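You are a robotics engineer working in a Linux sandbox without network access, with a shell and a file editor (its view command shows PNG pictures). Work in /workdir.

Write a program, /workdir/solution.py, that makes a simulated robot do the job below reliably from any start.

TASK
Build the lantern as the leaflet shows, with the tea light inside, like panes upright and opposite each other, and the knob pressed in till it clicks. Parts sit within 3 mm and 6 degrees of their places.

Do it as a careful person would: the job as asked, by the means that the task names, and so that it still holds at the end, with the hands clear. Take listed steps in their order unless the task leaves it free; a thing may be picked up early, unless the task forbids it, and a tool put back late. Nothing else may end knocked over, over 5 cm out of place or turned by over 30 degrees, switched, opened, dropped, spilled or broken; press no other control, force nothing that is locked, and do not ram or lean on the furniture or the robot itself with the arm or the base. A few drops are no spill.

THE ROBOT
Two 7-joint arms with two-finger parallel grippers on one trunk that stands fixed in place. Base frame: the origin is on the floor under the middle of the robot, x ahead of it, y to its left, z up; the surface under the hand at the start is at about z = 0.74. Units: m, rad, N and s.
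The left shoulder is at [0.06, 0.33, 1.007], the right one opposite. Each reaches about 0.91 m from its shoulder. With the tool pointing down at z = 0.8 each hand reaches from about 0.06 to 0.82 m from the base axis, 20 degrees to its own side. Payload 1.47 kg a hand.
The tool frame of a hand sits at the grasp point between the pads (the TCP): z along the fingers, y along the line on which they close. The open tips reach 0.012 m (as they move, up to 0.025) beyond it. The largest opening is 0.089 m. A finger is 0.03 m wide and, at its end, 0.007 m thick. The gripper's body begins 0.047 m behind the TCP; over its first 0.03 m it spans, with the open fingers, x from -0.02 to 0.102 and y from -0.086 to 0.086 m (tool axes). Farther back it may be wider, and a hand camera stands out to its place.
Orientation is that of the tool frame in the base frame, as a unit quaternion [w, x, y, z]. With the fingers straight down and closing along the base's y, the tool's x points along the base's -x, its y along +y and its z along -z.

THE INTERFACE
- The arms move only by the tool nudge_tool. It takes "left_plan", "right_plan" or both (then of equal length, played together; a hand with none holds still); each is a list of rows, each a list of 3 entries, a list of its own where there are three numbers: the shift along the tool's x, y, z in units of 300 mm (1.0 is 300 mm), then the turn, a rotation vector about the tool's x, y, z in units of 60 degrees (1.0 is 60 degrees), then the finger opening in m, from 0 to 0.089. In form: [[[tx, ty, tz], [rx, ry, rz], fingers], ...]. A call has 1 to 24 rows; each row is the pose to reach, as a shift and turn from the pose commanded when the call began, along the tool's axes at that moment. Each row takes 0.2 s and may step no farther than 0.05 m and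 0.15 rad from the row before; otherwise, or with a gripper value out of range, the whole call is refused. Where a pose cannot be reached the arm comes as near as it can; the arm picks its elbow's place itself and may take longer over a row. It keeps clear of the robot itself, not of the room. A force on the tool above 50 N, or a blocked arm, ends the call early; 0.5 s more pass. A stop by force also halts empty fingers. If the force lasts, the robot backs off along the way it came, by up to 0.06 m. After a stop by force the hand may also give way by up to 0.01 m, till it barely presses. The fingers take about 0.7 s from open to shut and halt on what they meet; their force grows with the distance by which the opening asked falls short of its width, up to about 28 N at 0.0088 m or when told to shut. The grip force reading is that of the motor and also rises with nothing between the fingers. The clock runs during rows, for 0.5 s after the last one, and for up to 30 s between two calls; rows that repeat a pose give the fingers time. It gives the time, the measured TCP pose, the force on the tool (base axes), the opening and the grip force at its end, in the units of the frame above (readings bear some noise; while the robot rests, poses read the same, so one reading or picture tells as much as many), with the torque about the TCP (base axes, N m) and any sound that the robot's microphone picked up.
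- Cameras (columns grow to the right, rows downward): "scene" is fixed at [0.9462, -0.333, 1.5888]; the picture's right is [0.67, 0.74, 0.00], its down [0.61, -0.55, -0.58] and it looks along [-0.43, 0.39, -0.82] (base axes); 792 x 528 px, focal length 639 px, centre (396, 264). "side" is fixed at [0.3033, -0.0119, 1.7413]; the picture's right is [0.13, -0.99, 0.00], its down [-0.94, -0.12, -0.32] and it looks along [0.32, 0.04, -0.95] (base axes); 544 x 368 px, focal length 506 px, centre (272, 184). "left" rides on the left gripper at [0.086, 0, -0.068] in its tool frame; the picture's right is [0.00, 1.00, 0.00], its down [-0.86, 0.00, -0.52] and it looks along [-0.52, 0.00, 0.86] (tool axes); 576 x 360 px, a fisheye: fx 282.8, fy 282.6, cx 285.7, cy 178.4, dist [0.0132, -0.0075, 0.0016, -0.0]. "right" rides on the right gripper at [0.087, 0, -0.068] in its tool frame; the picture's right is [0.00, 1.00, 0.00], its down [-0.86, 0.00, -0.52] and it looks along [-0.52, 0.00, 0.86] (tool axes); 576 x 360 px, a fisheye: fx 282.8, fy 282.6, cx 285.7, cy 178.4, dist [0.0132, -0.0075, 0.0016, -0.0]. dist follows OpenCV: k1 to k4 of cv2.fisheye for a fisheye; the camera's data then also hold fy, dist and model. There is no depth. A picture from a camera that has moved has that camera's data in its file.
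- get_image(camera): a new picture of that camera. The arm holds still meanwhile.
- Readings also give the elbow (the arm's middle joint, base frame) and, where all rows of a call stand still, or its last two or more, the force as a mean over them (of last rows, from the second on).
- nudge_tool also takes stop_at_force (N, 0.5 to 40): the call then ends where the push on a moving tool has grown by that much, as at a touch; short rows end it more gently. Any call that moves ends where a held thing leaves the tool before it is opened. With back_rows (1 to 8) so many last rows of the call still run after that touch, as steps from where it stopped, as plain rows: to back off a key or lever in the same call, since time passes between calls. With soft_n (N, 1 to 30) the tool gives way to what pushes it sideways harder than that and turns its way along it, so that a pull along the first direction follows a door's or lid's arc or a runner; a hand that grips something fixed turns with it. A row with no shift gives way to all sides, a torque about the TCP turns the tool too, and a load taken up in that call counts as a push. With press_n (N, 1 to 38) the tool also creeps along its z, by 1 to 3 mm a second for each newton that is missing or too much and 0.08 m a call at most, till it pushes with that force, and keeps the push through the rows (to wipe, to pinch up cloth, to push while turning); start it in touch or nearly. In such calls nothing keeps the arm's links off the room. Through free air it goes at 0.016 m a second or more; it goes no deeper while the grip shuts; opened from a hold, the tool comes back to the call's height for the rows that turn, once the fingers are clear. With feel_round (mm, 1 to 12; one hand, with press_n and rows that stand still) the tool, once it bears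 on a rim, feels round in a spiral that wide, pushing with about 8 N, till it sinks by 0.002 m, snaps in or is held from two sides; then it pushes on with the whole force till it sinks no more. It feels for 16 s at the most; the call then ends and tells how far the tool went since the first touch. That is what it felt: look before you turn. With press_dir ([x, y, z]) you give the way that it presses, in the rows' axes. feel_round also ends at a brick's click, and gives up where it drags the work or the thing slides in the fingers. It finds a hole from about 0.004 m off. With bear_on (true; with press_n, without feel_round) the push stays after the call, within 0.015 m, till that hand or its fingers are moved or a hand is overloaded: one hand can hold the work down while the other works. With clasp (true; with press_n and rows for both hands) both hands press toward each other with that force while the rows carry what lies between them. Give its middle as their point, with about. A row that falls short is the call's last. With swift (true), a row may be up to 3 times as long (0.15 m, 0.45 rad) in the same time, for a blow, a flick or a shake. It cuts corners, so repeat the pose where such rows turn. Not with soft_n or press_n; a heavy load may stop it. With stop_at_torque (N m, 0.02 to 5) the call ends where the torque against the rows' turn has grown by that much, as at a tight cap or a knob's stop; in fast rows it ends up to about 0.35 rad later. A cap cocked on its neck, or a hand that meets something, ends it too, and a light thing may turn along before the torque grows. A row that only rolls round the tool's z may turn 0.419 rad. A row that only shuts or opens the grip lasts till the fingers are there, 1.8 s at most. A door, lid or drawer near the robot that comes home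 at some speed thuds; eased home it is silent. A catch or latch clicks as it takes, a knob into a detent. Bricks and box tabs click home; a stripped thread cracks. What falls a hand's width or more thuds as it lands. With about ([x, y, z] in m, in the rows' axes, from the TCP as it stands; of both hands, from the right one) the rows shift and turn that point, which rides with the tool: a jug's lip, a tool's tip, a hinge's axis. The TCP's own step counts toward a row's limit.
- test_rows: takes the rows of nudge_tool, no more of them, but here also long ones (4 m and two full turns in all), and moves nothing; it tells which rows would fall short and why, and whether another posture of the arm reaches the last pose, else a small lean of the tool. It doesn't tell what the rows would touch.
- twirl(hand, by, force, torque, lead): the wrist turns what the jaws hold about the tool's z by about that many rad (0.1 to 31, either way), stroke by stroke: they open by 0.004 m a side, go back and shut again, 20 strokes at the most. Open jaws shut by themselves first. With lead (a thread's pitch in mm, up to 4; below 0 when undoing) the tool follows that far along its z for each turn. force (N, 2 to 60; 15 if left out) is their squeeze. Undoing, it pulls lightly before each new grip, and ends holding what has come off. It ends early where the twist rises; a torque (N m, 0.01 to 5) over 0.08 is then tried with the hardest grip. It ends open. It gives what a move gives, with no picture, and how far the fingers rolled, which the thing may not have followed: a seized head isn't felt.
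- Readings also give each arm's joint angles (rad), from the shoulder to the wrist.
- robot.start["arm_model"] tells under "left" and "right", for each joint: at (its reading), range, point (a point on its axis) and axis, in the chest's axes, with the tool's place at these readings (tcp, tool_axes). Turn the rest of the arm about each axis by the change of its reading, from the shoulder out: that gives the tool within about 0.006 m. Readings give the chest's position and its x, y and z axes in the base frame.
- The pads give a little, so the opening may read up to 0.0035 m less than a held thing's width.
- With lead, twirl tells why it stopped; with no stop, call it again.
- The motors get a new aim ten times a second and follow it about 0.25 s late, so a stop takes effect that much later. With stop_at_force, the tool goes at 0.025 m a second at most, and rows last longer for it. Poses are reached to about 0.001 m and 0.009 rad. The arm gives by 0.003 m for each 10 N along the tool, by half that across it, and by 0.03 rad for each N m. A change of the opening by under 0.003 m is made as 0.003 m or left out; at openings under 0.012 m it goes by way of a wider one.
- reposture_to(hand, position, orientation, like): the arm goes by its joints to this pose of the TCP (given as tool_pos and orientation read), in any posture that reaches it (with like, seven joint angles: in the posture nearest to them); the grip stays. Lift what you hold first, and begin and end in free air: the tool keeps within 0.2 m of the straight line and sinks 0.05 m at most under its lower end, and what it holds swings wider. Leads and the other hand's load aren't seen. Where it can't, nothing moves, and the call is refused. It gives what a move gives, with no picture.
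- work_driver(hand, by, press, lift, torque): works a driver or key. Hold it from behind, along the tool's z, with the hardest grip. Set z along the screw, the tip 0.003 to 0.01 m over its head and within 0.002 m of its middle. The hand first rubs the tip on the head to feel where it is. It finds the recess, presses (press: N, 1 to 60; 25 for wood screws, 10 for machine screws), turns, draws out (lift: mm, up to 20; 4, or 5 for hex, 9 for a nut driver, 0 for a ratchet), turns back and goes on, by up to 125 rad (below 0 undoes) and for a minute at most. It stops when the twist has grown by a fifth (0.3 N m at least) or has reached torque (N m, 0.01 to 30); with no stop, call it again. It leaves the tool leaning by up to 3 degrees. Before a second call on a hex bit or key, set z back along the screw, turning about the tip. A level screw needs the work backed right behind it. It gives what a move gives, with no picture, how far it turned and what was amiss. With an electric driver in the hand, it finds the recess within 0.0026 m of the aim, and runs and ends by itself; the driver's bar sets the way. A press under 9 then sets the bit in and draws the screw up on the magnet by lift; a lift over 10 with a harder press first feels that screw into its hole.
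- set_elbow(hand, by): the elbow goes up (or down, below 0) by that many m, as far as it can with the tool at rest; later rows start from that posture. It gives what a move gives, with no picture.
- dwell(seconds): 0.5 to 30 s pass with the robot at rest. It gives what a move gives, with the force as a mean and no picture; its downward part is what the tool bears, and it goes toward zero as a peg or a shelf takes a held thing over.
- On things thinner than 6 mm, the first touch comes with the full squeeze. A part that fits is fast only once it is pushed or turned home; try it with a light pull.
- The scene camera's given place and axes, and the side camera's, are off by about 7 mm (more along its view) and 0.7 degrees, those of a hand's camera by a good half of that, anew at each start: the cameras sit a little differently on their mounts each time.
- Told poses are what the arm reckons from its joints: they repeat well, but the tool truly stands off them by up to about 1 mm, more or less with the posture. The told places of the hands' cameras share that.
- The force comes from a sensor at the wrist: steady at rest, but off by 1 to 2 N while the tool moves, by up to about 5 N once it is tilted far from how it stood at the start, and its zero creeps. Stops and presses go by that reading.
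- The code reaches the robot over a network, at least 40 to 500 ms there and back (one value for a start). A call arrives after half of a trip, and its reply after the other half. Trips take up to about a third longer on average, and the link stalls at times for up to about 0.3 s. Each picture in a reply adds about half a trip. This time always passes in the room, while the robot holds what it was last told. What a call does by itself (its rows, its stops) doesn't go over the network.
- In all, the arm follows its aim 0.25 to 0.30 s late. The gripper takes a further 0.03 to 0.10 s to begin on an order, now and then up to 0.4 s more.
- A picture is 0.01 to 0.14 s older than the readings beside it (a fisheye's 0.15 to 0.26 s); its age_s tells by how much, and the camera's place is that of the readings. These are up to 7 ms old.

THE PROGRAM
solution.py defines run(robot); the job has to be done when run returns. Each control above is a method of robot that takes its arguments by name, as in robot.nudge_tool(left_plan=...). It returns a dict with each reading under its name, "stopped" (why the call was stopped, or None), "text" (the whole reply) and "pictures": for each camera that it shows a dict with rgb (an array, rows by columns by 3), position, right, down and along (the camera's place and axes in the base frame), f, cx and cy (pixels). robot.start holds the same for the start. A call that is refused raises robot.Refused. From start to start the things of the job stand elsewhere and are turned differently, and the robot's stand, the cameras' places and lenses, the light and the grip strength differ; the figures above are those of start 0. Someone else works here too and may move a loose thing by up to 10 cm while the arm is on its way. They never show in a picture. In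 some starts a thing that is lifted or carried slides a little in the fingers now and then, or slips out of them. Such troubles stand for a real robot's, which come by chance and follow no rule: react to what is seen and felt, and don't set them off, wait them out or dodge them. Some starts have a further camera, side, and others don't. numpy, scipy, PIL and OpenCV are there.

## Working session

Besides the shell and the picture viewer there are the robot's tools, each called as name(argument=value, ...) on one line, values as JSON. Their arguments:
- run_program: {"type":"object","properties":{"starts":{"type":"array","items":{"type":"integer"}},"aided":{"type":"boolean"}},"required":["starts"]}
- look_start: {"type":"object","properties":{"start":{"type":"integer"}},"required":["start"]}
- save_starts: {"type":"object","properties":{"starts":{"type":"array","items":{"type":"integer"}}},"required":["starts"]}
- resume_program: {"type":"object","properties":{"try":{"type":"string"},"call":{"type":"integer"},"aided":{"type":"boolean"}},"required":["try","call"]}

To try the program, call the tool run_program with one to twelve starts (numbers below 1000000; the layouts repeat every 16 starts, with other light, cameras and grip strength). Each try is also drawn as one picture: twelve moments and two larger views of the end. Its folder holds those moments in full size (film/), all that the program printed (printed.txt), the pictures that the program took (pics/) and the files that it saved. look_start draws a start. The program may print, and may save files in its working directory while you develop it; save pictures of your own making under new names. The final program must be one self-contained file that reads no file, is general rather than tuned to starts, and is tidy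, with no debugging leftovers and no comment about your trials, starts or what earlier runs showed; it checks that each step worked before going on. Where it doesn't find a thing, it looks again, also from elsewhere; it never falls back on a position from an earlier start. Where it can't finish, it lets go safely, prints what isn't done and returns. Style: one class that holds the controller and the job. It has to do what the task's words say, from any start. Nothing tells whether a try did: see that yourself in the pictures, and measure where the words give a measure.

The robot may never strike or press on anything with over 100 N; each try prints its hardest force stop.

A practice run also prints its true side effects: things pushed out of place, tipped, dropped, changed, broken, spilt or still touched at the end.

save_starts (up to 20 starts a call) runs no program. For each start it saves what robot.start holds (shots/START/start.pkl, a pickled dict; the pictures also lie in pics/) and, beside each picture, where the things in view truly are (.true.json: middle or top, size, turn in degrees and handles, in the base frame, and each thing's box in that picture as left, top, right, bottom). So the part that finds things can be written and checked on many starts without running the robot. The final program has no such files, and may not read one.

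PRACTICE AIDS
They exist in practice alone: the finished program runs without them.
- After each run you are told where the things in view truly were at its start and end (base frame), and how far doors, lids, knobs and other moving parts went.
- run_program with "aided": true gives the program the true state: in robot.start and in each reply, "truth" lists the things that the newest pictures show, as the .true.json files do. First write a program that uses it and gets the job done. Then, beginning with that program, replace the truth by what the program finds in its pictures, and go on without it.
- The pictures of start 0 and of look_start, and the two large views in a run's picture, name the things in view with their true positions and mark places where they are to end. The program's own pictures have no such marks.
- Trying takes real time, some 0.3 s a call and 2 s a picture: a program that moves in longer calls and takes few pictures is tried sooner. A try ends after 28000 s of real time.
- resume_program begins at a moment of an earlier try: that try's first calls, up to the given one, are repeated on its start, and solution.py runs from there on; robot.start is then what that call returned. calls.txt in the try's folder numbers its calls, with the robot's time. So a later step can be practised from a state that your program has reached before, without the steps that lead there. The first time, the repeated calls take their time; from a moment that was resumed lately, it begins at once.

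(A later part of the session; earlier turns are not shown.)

```bash
cd /workdir && ls && wc -l src/*.py && cat build.sh && cat src/10_head.py src/20_parts.py src/25_kinds.py
```

```text
build.sh
dev
pics
runs
shots
solution.py
src
start0
view
  179 src/10_head.py
   24 src/20_parts.py
   98 src/25_kinds.py
  277 src/30_vision.py
  113 src/40_arm.py
  379 src/50_class.py
  421 src/60_job.py
 1491 total
#!/bin/bash
# build.sh [experiment.py] : dev build with logging; build.sh final : clean build
cd /workdir
if [ "$1" = final ]; then cat src/[0-9]*.py > solution.py; else cat src/[0-9]*.py $1 dev/wrap.py > solution.py; fi
python -c "import ast;ast.parse(open('solution.py').read())"
"""Builds the wooden lantern with two arms, guided by the two hand cameras and by touch.

Lengths are in millimetres and angles in degrees (joints in radians); a pose is a 4 x 4 matrix.
Every thing is modelled as a few coloured convex solids. The models serve to find things in
pictures, to measure them by their edges, and to keep the hands clear of them.
"""
import contextlib
import itertools
from types import SimpleNamespace as Record

import cv2
import numpy as np
from numpy.linalg import inv, norm
from scipy import ndimage
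from scipy.spatial import ConvexHull
from scipy.spatial.transform import Rotation

HANDS = ('left', 'right')
TABLE = 740.0
ANY_WAY = (3, 3, 3, 8, 8, 8)
LIGHT, DARK, RED, GREEN, WHITE, BRASS, PLAIN, BLACK = range(8)


def other_hand(hand):
    return HANDS[hand == 'left']


def among(thing, things):
    return any(thing is other for other in things)


def pose(at=(0, 0, 0), turn=(0, 0, 0)):
    result = np.eye(4)
    result[:3, :3] = Rotation.from_rotvec(turn, degrees=True).as_matrix()
    result[:3, 3] = at
    return result


def yawed(angle, at=(0, 0, 0)):
    return pose(at, (0, 0, angle))


def raised(height):
    return pose((0, 0, height))


def moved(by, points):
    return np.asarray(points, float) @ by[:3, :3].T + by[:3, 3]


def turn_of(matrix):
    return Rotation.from_matrix(matrix[..., :3, :3]).as_rotvec(degrees=True)


def levelled(where, height):
    return yawed(np.degrees(np.arctan2(where[1, 0], where[0, 0])), (*where[:2, 3], height))


def carry(things, goal):
    """Moves things as one, the first of them to a goal."""
    change = goal @ inv(things[0].pose)
    for thing in things:
        thing.pose = change @ thing.pose


def unit(vectors):
    return vectors / (norm(vectors, axis=-1, keepdims=True) + 1e-12)


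def slab(width, depth, low, high, at=(0, 0), corner=0.0):
    """Vertices of a box, its upright edges cut back by corner."""
    return [(at[0] + sx * (width / 2 - a), at[1] + sy * (depth / 2 - b), z)
            for sx in (-1, 1) for sy in (-1, 1) for z in (low, high) for a, b in {(corner, 0), (0, corner)}]


def lathed(*rings, sides=20):
    """Vertices of a round body through rings of (radius, height)."""
    angles = np.arange(sides) * 2 * np.pi / sides
    return [(r * np.cos(a), r * np.sin(a), z) for r, z in rings for a in angles]


def shape(*solids):
    """Faces, edge samples and skin samples of solids given as (vertices, side colour, cap colour)."""
    faces, colours, edges, skin = [], [], [], []
    for vertices, side, cap in solids:
        hull = ConvexHull(vertices)
        _, first, face_of = np.unique(hull.equations.round(4) + 0.0, axis=0, return_index=True, return_inverse=True)
        planes, face_of = hull.equations[first], face_of.ravel()
        colour = np.where(abs(planes[:, 2]) > 0.9, cap, side)
        faces.append(planes)
        colours.append(colour)
        for triangle, neighbours, face in zip(hull.points[hull.simplices], hull.neighbors, face_of):
            for k, other in enumerate(face_of[neighbours]):
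                a, b = np.delete(triangle, k, 0)
                length = norm(b - a)
                if face < other and length > 1.2:
                    count, trim = int(length // 3) + 1, min(1.5, length / 3) / length
                    for share in trim + (np.arange(count) + 0.5) / count * (1 - 2 * trim):
                        edges.append([*(a + share * (b - a)), *unit(b - a), *planes[face, :3], *planes[other, :3],
                                      colour[face], colour[other]])
            steps = int(norm(triangle - np.roll(triangle, 1, 0), axis=1).max() // 5) + 1
            mix = np.array([(i, j, steps - i - j) for i in range(steps + 1) for j in range(steps + 1 - i)]) / steps
            skin.append(np.c_[mix @ triangle, np.tile([*planes[face, :3], colour[face]], (len(mix), 1))])
    most = max(map(len, faces))
    skin = np.vstack(skin)
    result = Record(faces=np.array([np.resize(f, (most, 4)) for f in faces]), edges=np.array(edges),
                    colours=np.array([np.resize(c, most) for c in colours]),
                    low=skin[:, :3].min(0), high=skin[:, :3].max(0))
    result.middle, result.radius = (result.low + result.high) / 2, norm(result.high - result.low) / 2
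    skin = skin[np.unique(np.c_[skin[:, :3] // 4, skin[:, 3:].round()], axis=0, return_index=True)[1]]
    skin = np.random.default_rng(0).permutation(skin[distance(result, skin[:, :3] + 0.3 * skin[:, 3:6]) > 0])
    result.skin, result.normals, result.tints = skin[:, :3], skin[:, 3:6], skin[:, 6].astype(int)
    result.probes = outline_probes(result)
    return result


def outline_probes(form):
    """Pairs of points just inside and outside a shape's edges: inner, outer, edge, two normals, colour, crease."""
    edges = form.edges.copy()
    swap = edges[:, 12] > edges[:, 13]
    edges[swap, 6:] = edges[swap][:, [9, 10, 11, 6, 7, 8, 13, 12]]
    points, first, second, crease = edges[:, :3], edges[:, 6:9], edges[:, 9:12], edges[:, 12:13] != edges[:, 13:]
    outward = unit(np.where(crease, second - first * (first * second).sum(1, keepdims=True), first + second))
    inner, outer = points - 3.5 * outward, points + 4 * outward
    inner = np.where(distance(form, inner)[:, None] > 0.1, points - 2 * outward, inner)
    keep = (edges[:, 12] < PLAIN) & (distance(form, outer) > np.where(crease[:, 0], 0.5, 2))
    keep &= ~crease[:, 0] | (distance(form, inner + 0.3 * first) > 0)
    return np.random.default_rng(0).permutation(np.c_[inner, outer, points, first, second, edges[:, 12], crease][keep])[:120]


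def distance(form, points):
    """How far points lie outside a shape, measured square to its faces; below zero inside."""
    heights = points @ form.faces.reshape(-1, 4)[:, :3].T + form.faces[..., 3].ravel()
    return heights.reshape(len(points), *form.faces.shape[:2]).max(2).min(1)


def cast(things, origin, rays):
    """Depth and colour of what rays from origin meet first; PLAIN where they meet no thing."""
    depth, colour = np.full(len(rays), np.inf), np.full(len(rays), PLAIN)
    for thing in things:
        form, start = thing.shape, moved(inv(thing.pose), origin)
        local = rays @ thing.pose[:3, :3]
        near = np.flatnonzero(norm(np.cross(local, form.middle - start), axis=1) < form.radius)
        if not len(near):
            continue
        slope = (local[near] @ form.faces.reshape(-1, 4)[:, :3].T).reshape(len(near), *form.faces.shape[:2]) + 1e-12
        reach = -(form.faces[..., :3] @ start + form.faces[..., 3]) / slope
        entries = np.where(slope < 0, reach, -np.inf)
        enter = entries.max(2)
        enter[(enter > np.where(slope > 0, reach, np.inf).min(2)) | (enter < 0)] = np.inf
        rows, solid = np.arange(len(near)), enter.argmin(1)
        nearer = enter[rows, solid] < depth[near]
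        depth[near[nearer]] = enter[rows, solid][nearer]
        colour[near[nearer]] = form.colours[solid, entries[rows, solid].argmax(1)][nearer]
    return depth, colour


def project(view, points):
    """Pixels of points in a fisheye view."""
    local = (points - view.pose[:3, 3]) @ view.pose[:3, :3]
    aside = np.hypot(local[..., 0], local[..., 1]) + 1e-9
    angle = np.arctan2(aside, local[..., 2])
    bent = angle * np.polyval(view.lens, np.minimum(angle, 1.4) ** 2)
    return local[..., :2] * (bent / aside)[..., None] * view.focal + view.centre


def rays_of(view, pixels):
    flat = (pixels - view.centre) / view.focal
    angle = bent = norm(flat, axis=-1) + 1e-9
    for _ in range(4):
        angle = bent / np.polyval(view.lens, angle ** 2)
    return np.concatenate([flat * (np.sin(angle) / bent)[..., None], np.cos(angle)[..., None]], -1) @ view.pose[:3, :3].T


def sample(image, pixels):
    """Interpolated values of an image at a table of pixels."""
    return cv2.remap(image, pixels.astype(np.float32), None, cv2.INTER_CUBIC, borderMode=cv2.BORDER_REPLICATE)


# The parts. Each has its origin in the middle of the face that it stands on in the lantern.
CORNERS = [(-42, -42), (42, -42), (42, 42), (-42, 42)]
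SHAPES = {
    'base': shape((slab(119.2, 119.2, 0, 14, corner=5), BLACK, LIGHT),
                  *[(slab(9, 9, 13, 14.05, at), LIGHT, BLACK) for at in CORNERS]),
    'tea light': shape((lathed((18.7, 0), (18.7, 22.3)), PLAIN, WHITE),
                       (lathed((2.5, 22.3), (4.5, 27.5), (4, 32), (0.8, 41.5), sides=10), BRASS, BRASS)),
    'post': shape((slab(18, 18, 0, 105), DARK, DARK), (slab(8, 8, -8, 113), DARK, DARK)),
    'red pane': shape((slab(73, 3, 0, 104), RED, RED)),
    'green pane': shape((slab(73, 3, 0, 104), GREEN, GREEN)),
    'frame': shape(*[(moved(yawed(90 * k), slab(118.8, 31.9, 0, 7, (0, 43.45), 0)), BLACK, LIGHT) for k in range(4)],
                   *[(slab(10, 10, -0.05, 7.05, at), LIGHT, BLACK) for at in CORNERS]),
    'roof': shape((slab(52, 52, -6, 0), DARK, DARK), (slab(71.6, 71.6, 0, 6, corner=2), DARK, DARK),
                  (slab(57.6, 57.6, 6, 12, corner=2), DARK, DARK), (slab(43, 43, 12, 18, corner=2), DARK, DARK),
                  (slab(26, 26, 18, 34), DARK, DARK), (lathed((3.1, 33), (3.1, 34.05), sides=8), DARK, BLACK)),
    'knob': shape((lathed((1.7, -6), (2.4, -5), (2.4, 0), sides=10), BRASS, BRASS),
                  (lathed((5.5, 0), (5.5, 15), sides=16), BRASS, BRASS),
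                  (lathed((7, 14), (9, 16), (9, 21.5), (6.5, 24), sides=16), BRASS, BRASS)),
    'post block': shape((slab(256, 56, 0, 16, corner=3), LIGHT, LIGHT)),
    'pane block': shape((slab(200, 100, 0, 23, corner=3), LIGHT, LIGHT)),
    'frame rest': shape((slab(110, 110, 0, 13), BLACK, BLACK)),
}


def pinch(point, yaws, width, bites, spare=16, swings=range(-180, 180, 10), cost=0):
    """Grasps about a point of a part: the tool's pose in the part's frame, for each way round, swing and depth."""
    return [Record(tool=pose(point) @ yawed(yaw) @ pose(turn=(0, 180 + swing, 0)) @ raised(bite - finger_tip(width)),
                   width=width, opening=min(89, width + spare), cost=cost + 9 * rank)
            for yaw in yaws for swing in swings for rank, bite in enumerate(bites)]


def finger_tip(opening):
    """How far the finger tips reach beyond the grasp point."""
    return np.sqrt(55 ** 2 - (opening / 2 - 9) ** 2) - 30


def lying(turn, height, span, step):
    return [(yawed(yaw) @ pose(turn=turn), TABLE + height) for yaw in np.arange(0, span, step)]


def kind(count, rests, fallen=(), grasps=(), turns=(0,), flip=None, depth=0, play=0.0, shorts=(0,)):
    """Describes things of which there are count.

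    rests and fallen are their attitudes as laid out and as they may come to lie. The turns about the upright,
    and the flip, leave a part looking the same. It goes into its seat by depth, has some sideways play there,
    and is let go one of the shorts above it.
    """
    return Record(count=count, rests=rests, fallen=list(fallen), grasps=grasps, turns=turns,
                  flips=[np.eye(4)] + [flip] * (flip is not None), depth=depth, play=play, shorts=shorts)


def turned_over(height, axis):
    return raised(height) @ pose(turn=180 * unit(np.array(axis, float)))


def rim_grasps(offset, height, *details):
    """Grasps across any one side of a square ring."""
    return [Record(**{**vars(grasp), 'tool': yawed(turn) @ grasp.tool})
            for turn in QUARTERS for grasp in pinch((0, offset, height), (0, 180), *details, (-10, 0, 10))]


def end_grasps(rest, middle, length):
    """Grasps from above that take a lying part by its two ends, with the middle or the side of the fingers."""
    return [Record(tool=inv(rest) @ yawed(yaw, (middle, aside, 0.8 + finger_tip(length))) @ pose(turn=(0, 180, 0)),
                   width=length, opening=length + 14, cost=60 + abs(aside)) for yaw in (90, 270) for aside in (0, -8, 8)]


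UPRIGHT, QUARTERS, ALL_ROUND = (0, 0, 0), range(0, 360, 90), range(0, 360, 15)
PANE = kind(2, lying(UPRIGHT, 5, 180, 4), lying((90, 0, 0), 1.5, 360, 4),
            pinch((0, 0, 90), (0, 180), 3, (18, 10), 20) + pinch((0, 0, 86), (90, 270), 73, (6, 1.2), 7, cost=40),
            (0, 180), depth=113, play=0.6, shorts=(22, 50))
KINDS = {
    'frame': kind(1, lying(UPRIGHT, 14, 90, 5), lying(UPRIGHT, 0, 90, 5), rim_grasps(43.45, 3.5, 32, (2.6, 0), 14),
                  QUARTERS, turned_over(7, (1, 0, 0)), depth=8, play=1.6),
    'base': kind(1, lying(UPRIGHT, 0, 90, 5), (), rim_grasps(36.6, 10, 46.5, (2.5, 0), 7), QUARTERS),
    'post': kind(4, lying(UPRIGHT, 16, 90, 15), lying((0, 90, 0), 9, 180, 4),
                 pinch((0, 0, 95), QUARTERS, 18, (20, 12, 7, 2, -3)) + pinch((0, 0, 109), QUARTERS, 8, (3,), cost=90),
                 flip=turned_over(105, (1, 1, 0)), depth=8, play=1.0),
    'red pane': PANE,
    'green pane': PANE,
    'roof': kind(1, lying(UPRIGHT, 6, 90, 8), lying((180, 0, 0), 34, 90, 8) + lying((129, 0, 0), 31.5, 360, 8),
                 pinch((0, 0, 26), QUARTERS, 26, (6.5, 3, 0), 20) + pinch((0, 0, 3), QUARTERS, 71.6, (3, -8), 14, cost=90),
                 QUARTERS, depth=6, play=1.4),
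    'tea light': kind(1, lying(UPRIGHT, 0, 1, 1), lying((0, 90, 0), 19, 360, 15) + lying((0, 133, 0), 28.9, 360, 15),
                      pinch((0, 0, 14), ALL_ROUND, 38, (4, 0), 18, range(-180, 180, 15)), ALL_ROUND, depth=9, play=1.6),
    'knob': kind(1, lying((0, 79, 0), 5.4, 360, 12), lying((180, 0, 0), 24, 1, 1),
                 pinch((0, 0, 19), range(0, 360, 30), 18, (7.5, 5, 2.5), 14) + end_grasps(pose((0, 0, 5.4), (0, 79, 0)), 9, 30),
                 ALL_ROUND, depth=6, play=1.0),
    'post block': kind(1, lying(UPRIGHT, 0, 180, 3)),
    'pane block': kind(1, lying(UPRIGHT, 0, 180, 4)),
    'frame rest': kind(1, ()),
}
TUMBLED = [(pose(turn=turn), None) for turn in Rotation.random(1500, 0).as_rotvec(degrees=True)]
# The leaflet's steps: each part and its place on the base. A post's grooves face its own x and y.
LEAFLET = [('tea light', raised(5)),
           *[('post', yawed(90 * k, (*at, 14))) for k, at in enumerate(CORNERS)],
           *[('red pane', yawed(0, (0, y, 14))) for y in (-42, 42)],
           *[('green pane', yawed(90, (x, 0, 14))) for x in (-42, 42)],
           ('frame', raised(119)), ('roof', raised(126)), ('knob', raised(160))]
# Where a part is tried if it does not go in, in units of its play.
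TRIALS = [(0, 0), (0, 0), (0, 1), (0, -1), (1, 0), (-1, 0), (1, 1), (-1, -1), (1, -1), (-1, 1)]


def table_attitudes(name):
    spec, skin = KINDS[name], SHAPES[name].skin
    return [(turn, height) for turn, height in spec.rests + spec.fallen if moved(turn, skin)[:, 2].min() + height < TABLE + 1]


def bedded(part):
    """A part's pose, made exact if it is close to lying on the bare table. A round part on its side gets its y level."""
    spec, where = KINDS[part.kind], part.pose
    if spec.turns == ALL_ROUND and abs(where[2, 2]) < 0.99:
        where = where @ yawed(np.degrees(np.arctan2(-where[2, 1], -where[2, 0])))
    middle = moved(where, part.shape.middle)
    for (turn, height), flip, spin in itertools.product(table_attitudes(part.kind), spec.flips, QUARTERS):
        up = (where @ flip @ yawed(spin))[:3, :3] @ turn[2, :3]
        gap = middle[2] - height - moved(turn, part.shape.middle)[2]
        if up[2] > 0.995 and abs(gap) < 2.5:
            return pose(middle - (0, 0, gap), np.degrees(np.cross(up, (0, 0, 1)))) @ pose(-middle) @ where
    return where
```

```bash
cd /workdir && cat src/60_job.py | head -420
```

```text
    # ---- Knowing the lantern

    def open_slots(self):
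        """The empty slots of the leaflet's first unfinished step."""
        empty = [slot for slot in self.slots if slot.part is None]
        return [slot for slot in empty if slot.kind == empty[0].kind]

    def bearers(self, slot):
        under = {'red pane': 'post', 'green pane': 'post', 'frame': 'post', 'roof': 'frame', 'knob': 'roof'}.get(slot.kind)
        return [other for other in self.slots if other.kind == under and other.part and norm((other.pose - slot.pose)[:2, 3]) < 65]

    def seat(self, slot):
        """The pose for a slot, taken from the tops of the parts that it will touch."""
        bearers = self.bearers(slot)
        if not bearers:
            return self.base.pose @ slot.pose
        corners = np.array(slab(12, 12, *[bearers[0].part.shape.high[2]] * 2))
        nominal = np.vstack([moved(self.base.pose @ other.pose, corners) for other in bearers])
        actual = np.vstack([moved(other.part.pose, corners) for other in bearers])
        a, b = ((points - points.mean(0)) @ (1, 1j, 0) for points in (nominal, actual))
        shift = pose(actual.mean(0) * (1, 1, 0)) @ yawed(np.angle(b @ a.conj(), deg=True)) @ pose(-nominal.mean(0) * (1, 1, 0))
        return shift @ self.base.pose @ slot.pose

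    def sitting(self, part, slot):
        """A part's pose, turned as its slot has it, if it sits there; the knob may still want pressing. Else None."""
        spec, slack = KINDS[part.kind], 3 if part.kind == 'knob' else 1
        for flip, turn in itertools.product(spec.flips, spec.turns):
            where = part.pose @ flip @ yawed(turn)
            off = inv(self.base.pose @ slot.pose) @ where
            if (norm(off[:2, 3]) < 4.5 and abs(off[2, 3]) < 3.5 * slack
                    and norm(turn_of(off)[:2]) < 3.5 * slack and abs(turn_of(off)[2]) < 9):
                return where
        return None

    def confirm_lantern(self, views):
        """Empties the slots of parts that have been upset. Those that others have shut in stay as they are."""
        filled = [slot for slot in self.slots if slot.part is not None]
        for slot in filled[-1:] if self.slots[-3].part else filled[1:]:
            trial, others = Record(**vars(slot.part)), self.scenery(slot.part)
            share, shown = filling(trial, others, views)
            if shown > 0.2 and share < 0.3:
                slot.part, self.things = None, others
            elif slot.kind == 'post' and fit([trial], others, views, (0.3, 0.3, 0.3, 3, 3, 0.5), (8, 4, 2), axes=trial.pose) > 0.55:
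                if self.sitting(trial, slot) is None:
                    slot.part.pose, slot.part.doubt, slot.part = trial.pose, ANY_WAY, None

    # ---- Choosing grasps

    def effort(self, hand, tools, rise):
        """The cost of tool poses that the hand must also reach from above, and their postures; NaN out of reach."""
        _, first, index = np.unique(tools.reshape(-1, 16).round(2) + 0.0, axis=0, return_index=True, return_inverse=True)
        distinct, arm = tools.reshape(-1, 4, 4)[first], self.arms[hand]
        low, high = np.full((2, len(first), 7), np.nan)
        upright = lean_of(distinct) < 103
        low[upright] = solve(arm, distinct[upright])
        reached = ~np.isnan(low[:, 0])
        if reached.any():
            high[reached] = solve_from(arm, raised(rise) @ distinct[reached], low[reached])
        costs = np.maximum(strain(low), strain(high)) + 0.3 * lean_of(distinct)
        return costs[index].reshape(tools.shape[:-2]), low[index].reshape(*tools.shape[:-2], 7)

    def crowding(self, part, tool, grasp, opening):
        """The cost of having the hand on a part, shut and open, among the other things."""
        obstacles, pieces = self.scenery(part), gripper(tool, opening)
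        if gap_between(gripper(tool, grasp.width), [], 1) < 0.1 or gap_between(pieces, obstacles, 1) < 0.6:
            return np.inf
        gap = min(gap_between(gripper(tool @ raised(-back), opening), obstacles, 8) for back in (7, 22, 40))
        return 6 * (8 - gap) + 2 * overreach(pieces) if gap > 0.5 else np.inf

    def plan(self, part, errands):
        """The best hand, grasp and errand for a part, or None. Each errand has a goal and a cost."""
        spec, options = KINDS[part.kind], []
        goals, tolls = np.array([errand.goal for errand in errands]), np.array([errand.cost for errand in errands])
        grasps = [Record(start=part.pose @ flip, **vars(grasp)) for flip in spec.flips for grasp in spec.grasps
                  if lean_of(part.pose @ flip @ grasp.tool) < 64]
        for hand in HANDS if grasps else ():
            pick, first = self.effort(hand, np.array([grasp.start @ grasp.tool for grasp in grasps]), 45)
            place, second = self.effort(hand, goals[:, None] @ np.array([grasp.tool for grasp in grasps]), spec.depth + 20)
            costs = pick + place + tolls[:, None] + [grasp.cost for grasp in grasps] + 1.5 * abs(first - second).max(2)
            options += [(costs[g, k], hand, g, k) for g, k in np.argwhere(np.isfinite(costs))]
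        best, at_pick = None, {}
        for cost, hand, g, k in sorted(options):
            if best is not None and cost >= best.cost:
                break
            grasp, tool = grasps[k], grasps[k].start @ grasps[k].tool
            if k not in at_pick:
                fits = part is self.base or gap_between(gripper(tool, grasp.opening), [part], 2) > 0.5
                at_pick[k] = self.crowding(part, tool, grasp, grasp.opening) if fits else np.inf
            cost += at_pick[k]
            if cost < (best.cost if best else np.inf):
                cost += self.crowding(part, goals[g] @ grasp.tool, grasp, grasp.width + 9)
            if cost < (best.cost if best else np.inf):
                best = Record(cost=cost, hand=hand, grasp=grasp, errand=errands[g])
        return best

    def errands_to(self, slots, turns):
        return [Record(slot=slot, turn=turn, short=short, cost=short, goal=raised(short) @ self.seat(slot) @ yawed(turn))
                for slot in slots for turn in turns for short in KINDS[slot.kind].shorts]

    def detours(self, part, errands):
        """Errands that lay a part on a bare stretch of the table, where it can be taken in a better way."""
        spots = np.array([(x, y) for x in range(460, 700, 15) for y in range(-300, 301, 15)])
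        points = np.vstack([moved(thing.pose, thing.shape.skin[:120])[:, :2] for thing in self.scenery(part)])
        spot = spots[(np.minimum(norm(spots[:, None] - points, axis=2).min(1), 130) - 0.15 * norm(spots - (540, 0), axis=1)).argmax()]
        attitudes, result = table_attitudes(part.kind), []
        for turn, height in attitudes[::len(attitudes) // 14 + 1]:
            goal = pose((*(spot - moved(turn, part.shape.middle)[:2]), height)) @ turn
            onward = self.plan(Record(**{**vars(part), 'pose': goal}), errands)
            result += [Record(slot=None, goal=goal, cost=onward.cost if onward else 900 - 300 * turn[2, 2])]
        return result

    def choose(self, part, slots):
        """How to put a part into one of some slots or, if no grasp allows that, where it can be grasped anew."""
        errands = self.errands_to(slots, KINDS[part.kind].turns)
        choice = self.plan(part, errands)
        if choice is None and part.kind == 'post':
            choice = self.plan(part, self.errands_to(slots, QUARTERS))
        choice = choice or self.plan(part, self.detours(part, errands))
        if choice is None:
            raise RuntimeError(f'the {part.kind} cannot be grasped')
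        return choice

    def building_spot(self):
        """Where the base should stand: in easy reach of both hands, apart from the other things, near where it is."""
        if max(self.stretch(hand, self.base.pose[:3, 3]) for hand in HANDS) < 655:
            return None
        turn = turn_of(self.base.pose)[2]
        spots = np.array([self.base.pose] + [yawed(turn + yaw, (x, y, TABLE)) for x in range(455, 640, 12)
                                             for y in range(-180, 181, 12) for yaw in (0, -14, 14, -28, 28)])
        points = np.vstack([moved(thing.pose, thing.shape.skin[:120]) for thing in self.scenery(self.base)])
        gaps = np.array([abs(moved(inv(spot), points)[:, :2]).max(1).min() - 60 for spot in spots])
        costs = (np.maximum(0, np.maximum(*[self.stretch(hand, spots[:, :3, 3]) for hand in HANDS]) - 600)
                 + 2 * np.maximum(0, 45 - gaps) + 1000 * (gaps < 12) + 0.1 * norm((spots - spots[0])[:, :3, 3], axis=1)
                 + 0.2 * abs(turn_of(inv(spots[0]) @ spots)[:, 2]))
        return spots[costs.argmin()] if costs.min() < costs[0] - 35 else None

    # ---- Taking

    def examine(self, part):
        """Measures a loose part from close by, and sees which way round it is. Returns the views."""
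        self.focus = part.pose[:2, 3]
        hand = self.free_hand(self.focus)
        views = self.inspect(hand, part, (190,) * (4 if part.doubt == ANY_WAY else 2))
        if self.measure(part, views, (7, 4, 2, 2)) < 0.45:
            self.things = self.things if part is self.base else self.scenery(part)
            raise RuntimeError(f'the {part.kind} is not where it was seen')
        if part.kind.endswith('pane') and upside_down(part, self.things, views):
            part.pose = part.pose @ turned_over(104, (1, 0, 0))
        if part.kind == 'post':
            for _ in range(3):
                if groove_turn(part, self.things, views)[1] < 0.7:
                    views = self.inspect(hand, part, (190,), views)
                    self.measure(part, views)
            part.pose = part.pose @ yawed(groove_turn(part, self.things, views)[0])
        part.pose = bedded(part)
        return views

    def take(self, part, choice, views):
        hand, grasp, part.pose = choice.hand, choice.grasp, choice.grasp.start
        self.park(other_hand(hand))
        self.jaws[hand] = grasp.opening
        self.travel(hand, part.pose @ grasp.tool @ raised(-40))
        view = self.look(hand)
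        if self.measure(Record(**vars(part)), [view], (3, 2), (1, 1, 0.3, 0.3, 0.3, 1)) < 0.3:
            raise RuntimeError(f'the {part.kind} is not where it was seen')
        self.measure(part, views + [view], (3, 2), (1.5, 1.5, 0.5, 0.5, 0.5, 2))
        part.pose = bedded(part)
        goal = part.pose @ grasp.tool
        self.straight(hand, goal @ raised(-30))
        shut, spread = (gap_between(gripper(goal, opening), []) for opening in (grasp.width, grasp.opening))
        if shut < 1.4:
            self.straight(hand, goal, 3, stop_at_force=5)
            self.sink(hand, spread + 3, 3)
            self.straight(hand, raised(spread - shut + 0.3) @ self.aim[hand])
        else:
            self.straight(hand, goal, 3, stop_at_force=5)
        if norm((self.tool(hand) - goal)[:3, 3]) > 3:
            raise RuntimeError(f'the fingers met something before the {part.kind}')
        self.set_jaws(hand, 0)
        if abs(self.width(hand) - grasp.width + 1) > 3.2 or self.width(hand) < 1:
            self.set_jaws(hand, grasp.opening)
            raise RuntimeError(f'the fingers did not close on the {part.kind}')
        off = inv(self.tool(hand)) @ part.pose @ grasp.tool
        part.grip = pose(off[:3, 3] * (1, 0, 1), turn_of(off) * (0, 1, 0)) @ inv(grasp.tool)
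        part.origin, part.width, part.pose = part.pose, self.width(hand), self.tool(hand) @ part.grip
        self.held[hand], self.errand, self.clicked = part, choice.errand, False
        rise = next((rise for rise in range(35, 140, 10) if self.clearance(hand, raised(rise) @ goal, 0) > 12), 35)
        self.straight(hand, raised(rise) @ self.aim[hand], 6)

    def fetch(self, slots):
        """Takes up a part for one of some slots, unless it sits there already."""
        name = slots[0].kind
        if not self.loose(name):
            raise RuntimeError(f'no {name} is to be seen')
        part = min(self.loose(name), key=lambda thing: norm((thing.pose - self.base.pose)[:2, 3]) / (3 if thing.doubt == ANY_WAY else 1))
        views = self.examine(part)
        for slot in slots:
            if self.sitting(part, slot) is not None:
                part.pose, slot.part = self.sitting(part, slot), part
                return
        self.take(part, self.choose(part, slots), views)

    def settle_base(self):
        """Takes up the base if it should stand elsewhere."""
        spot = self.building_spot()
        if spot is not None:
            views = self.examine(self.base)
            choice = self.plan(self.base, [Record(slot=None, goal=spot @ yawed(turn), cost=turn and 40) for turn in QUARTERS])
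            if choice is not None:
                return self.take(self.base, choice, views)
        self.settled = True

    # ---- Putting

    def watch(self, hand):
        """Brings the free hand to where its camera sees the foot of the held part from the side."""
        helper, part = other_hand(hand), self.held[hand]
        self.jaws[helper] = 89.0
        self.reach(helper, self.vantages(helper, part.pose[:3, 3], 285, (-26, -36, -46), subject=part,
                                         drop=KINDS[part.kind].depth + 20, across=part.pose[:3, 0] if part.kind.endswith('pane')
                                         else np.cross(self.tool(hand)[:3, 1], (0, 0, 1))))

    def sight(self, hand):
        """Pictures from both hands. The lantern is measured in the first one; the second is made to agree with it."""
        own, side, group = self.look(hand), self.look(other_hand(hand)), self.lantern()
        carry(group, levelled(self.base.pose, TABLE))
        before = self.base.pose
        first = fit(group, self.things, [own], (2, 2, 0.7, 0.1, 0.1, 1.5), (6, 3, 2), axes=before)
        carry(group, self.base.pose if first > 0.3 else before)
        before = self.base.pose
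        second = fit(group, self.things, [side], (3, 3, 1.5, 0.3, 0.3, 1.5), (8, 4, 2, 2), axes=before)
        carry(group + [side], before)
        if max(first, second) < 0.42:
            raise RuntimeError('the lantern is not where it was seen')
        return [own, side] if second > 0.35 and not self.parked(other_hand(hand)) else [own]

    def gauge(self, hand, slot):
        """Measures the parts that will bear the held one, and how that lies in the fingers: it may have slid or swung."""
        views, part, tool = self.sight(hand), self.held[hand], self.tool(hand)
        for bearer in self.bearers(slot):
            fit([bearer.part], self.things, views, (0.5, 0.5, 0.1, 0.3, 0.3, 1), (3, 2), axes=bearer.part.pose)
        axes = tool @ pose((0, 0, 15), (0, np.degrees(np.arctan2(-tool[2, 0], -tool[2, 2])), 0))
        others, marks = self.scenery(part), []
        for slide, swing in itertools.product((0, 7, 14), (0, -9, 9)):
            trial = Record(**{**vars(part), 'pose': axes @ pose((0, 0, slide), (0, swing, 0)) @ inv(axes) @ part.pose})
            support = fit([trial], others, views, (1, 0.4, 5, 0.4, 2, 0.4), (10, 5, 2, 2), axes=axes)
            marks.append((support - 0.1 * bool(slide or swing), trial.pose))
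            if marks[-1][0] > 0.62:
                break
        part.pose = max(marks, key=lambda mark: mark[0])[1]
        part.grip = inv(tool) @ part.pose

    def line_up(self, hand, goal):
        """Brings the held part's foot over a goal. The joints settle a little differently at each approach."""
        part, wish = self.held[hand], goal
        self.straight(hand, wish @ inv(part.grip), 5)
        for allowed in (0.35, 0.4, 0.45, 0.5, 0.6):
            miss = (goal - part.pose)[:3, 3] * (1, 1, 0)
            if norm(miss) < allowed:
                break
            wish = pose(0.5 * miss) @ wish
            self.follow(hand, [raised(rise) @ wish @ inv(part.grip) for rise in (5, 5, 0, 0)])

    def sink(self, hand, depth, force):
        """Lowers the hand until it meets something, gently at both ends of the way."""
        drops = [0.0]
        while drops[-1] < depth:
            drops.append(drops[-1] + (5 if 12 < drops[-1] < depth - 18 else 1.3))
        self.follow(hand, [raised(-drop) @ self.aim[hand] for drop in drops[1:]], stop_at_force=force)

    def press(self, hand, forces):
        """Pushes straight down with one force after another until the knob clicks, keeping the hand in its place; then eases off."""
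        start = self.tool(hand)
        for force in [*forces, 2]:
            if force == 2 or not self.clicked:
                back = pose((start - self.tool(hand))[:3, 3] * (1, 1, 0))
                self.follow(hand, [back @ self.aim[hand]] * 6, press_n=force, press_dir=(-self.aim[hand][2, :3]).tolist())

    def insert(self, hand, errand, goal):
        """Lowers the held part from just over its seat. Returns whether it went in."""
        part, depth = self.held[hand], KINDS[errand.slot.kind].depth
        if part.kind == 'knob':
            self.sink(hand, depth + 5, 3)
            self.press(hand, (6, 11))
            self.gauge(hand, errand.slot)
            off = (inv(self.slots[-2].part.pose) @ part.pose)[:3, 3] - (0, 0, SHAPES['roof'].high[2])
            return self.clicked or norm(off[:2]) + off[2] < 6
        self.sink(hand, depth + 3 - (errand.short or -6), 4 if errand.short else 8)
        print('height', round((part.pose - goal)[2, 3] - errand.short, 1))
        return (part.pose - goal)[2, 3] - errand.short < min(4.5, 0.55 * depth)

    def release(self, hand):
        part, self.held[hand] = self.held[hand], None
        self.set_jaws(hand, min(89, part.width + 10))
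        self.straight(hand, self.aim[hand] @ raised(-40), 8)

    def put(self, hand, errand):
        """Puts the held part into its slot and checks that it sits there."""
        part, slot = self.held[hand], errand.slot
        spec = KINDS[part.kind]
        self.travel(hand, raised(spec.depth + 20) @ self.seat(slot) @ yawed(errand.turn) @ inv(part.grip))
        self.watch(hand)
        for trial in TRIALS:
            self.gauge(hand, slot)
            goal, aside = self.seat(slot) @ yawed(errand.turn), unit(self.tool(hand)[:3, 1] * (1, 1, 0))
            shift = spec.play * (trial[0] * np.cross(aside, (0, 0, 1)) + trial[1] * aside)
            self.line_up(hand, pose(shift) @ raised(spec.depth + 3) @ goal)
            if self.insert(hand, errand, goal):
                break
            self.straight(hand, raised(max(5, spec.depth + 6 - (part.pose - goal)[2, 3])) @ self.aim[hand], 8)
        else:
            raise RuntimeError(f'the {part.kind} does not go in')
        part.pose, part.doubt = raised(4 * (part.kind == 'knob' and not self.clicked)) @ goal, ANY_WAY
        self.release(hand)
        views = self.sight(hand)
        agreement = self.measure(part, views, (5, 3, 2), (0.5, 0.5, 2, 0.7, 0.7, 1))
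        print('placed', part.kind, round(agreement, 2), (inv(self.base.pose @ slot.pose) @ part.pose)[:3, 3].round(1))
        if agreement > 0.35 and self.sitting(part, slot) is not None:
            part.pose, slot.part = self.sitting(part, slot), part
            self.confirm_lantern(views)

    def set_down(self, hand, goal):
        """Puts the held part on the table or back where it was taken from."""
        part = self.held[hand]
        self.travel(hand, raised(28) @ goal @ inv(part.grip))
        for trial in TRIALS[:6]:
            self.line_up(hand, pose((*trial, 0)) @ raised(22) @ goal)
            self.sink(hand, 28, 4)
            if (part.pose - goal)[2, 3] < 6:
                break
        self.release(hand)
        part.doubt = part.doubt if part is self.base else ANY_WAY
        if part is self.base:
            self.examine(part)
            self.settled = True

    def press_knob(self):
        """Presses on the knob with the shut fingers, ever harder, until it clicks."""
        knob = self.slots[-1].part
        over = moved(knob.pose, (0, 0, knob.shape.high[2] + finger_tip(0) + 12))
        tools = np.array([downward(yaw, 0, over) for yaw in range(0, 360, 20)])
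        costs = np.nan_to_num([self.effort(hand, tools, 20)[0] for hand in HANDS], nan=1e9)
        side, k = np.unravel_index(costs.argmin(), costs.shape)
        hand = HANDS[side]
        self.park(other_hand(hand))
        self.jaws[hand] = 0.0
        self.travel(hand, tools[k])
        self.sight(hand)
        self.straight(hand, pose((moved(knob.pose, (0, 0, knob.shape.high[2])) - over) * (1, 1, 0)) @ tools[k])
        self.sink(hand, 19, 3)
        if self.reading['stopped']:
            self.press(hand, (9, 15, 21, 27, 33, 38))
        self.straight(hand, raised(40) @ self.aim[hand], 8)
        if not self.clicked:
            raise RuntimeError('the knob has not clicked')

    # ---- The job

    def advance(self):
        """Does the next thing that is needed."""
        holder, slots = next((hand for hand in HANDS if self.held[hand]), None), self.open_slots()
        if not self.surveyed:
            self.survey()
        elif holder and self.errand.slot is None:
            self.set_down(holder, self.errand.goal)
        elif holder and among(self.errand.slot, slots):
            self.put(holder, self.errand)
        elif holder:
            self.set_down(holder, self.held[holder].origin)
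        elif not self.settled:
            self.settle_base()
        elif slots:
            self.fetch(slots)
        elif not self.clicked:
            self.press_knob()
        else:
            self.check()

    def check(self):
        """Looks the finished lantern over from a few sides."""
        middle = moved(self.base.pose, (0, 0, 130))
        views = self.observe(self.free_hand(middle), middle, (260, 260, 260), pitches=(0, -14, -28))
        self.find_lantern(views)
        self.confirm_lantern(views)
        self.finished = not self.open_slots()

    def stand_back(self):
        """Puts down what is held and takes both hands away."""
        for hand in HANDS:
            try:
                if self.held[hand]:
                    self.set_down(hand, self.held[hand].origin)
                self.withdraw()
            except (RuntimeError, self.robot.Refused) as trouble:
                print(f'While standing back: {trouble}.')

    def build(self):
        for hand in HANDS:
            self.unfold(hand)
        setbacks = [0] * (len(self.slots) + 1)
        for _ in range(120):
            done = len(self.lantern()) - 1
            if self.finished or setbacks[done] > 7:
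                break
            try:
                self.advance()
            except (RuntimeError, self.robot.Refused) as trouble:
                print(f'Setback: {trouble}.')
                setbacks[done] += 1
                self.surveyed = False
                for part in filter(None, self.held.values()):
                    if setbacks[done] % 3 == 0:
                        self.errand = Record(slot=None, goal=part.origin)
        self.stand_back()
        undone = [slot.kind for slot in self.slots if slot.part is None] + ['click of the knob'] * (not self.clicked)
        print(f"Not done: {', '.join(undone)}." if undone else 'The lantern is built.')


def run(robot):
```

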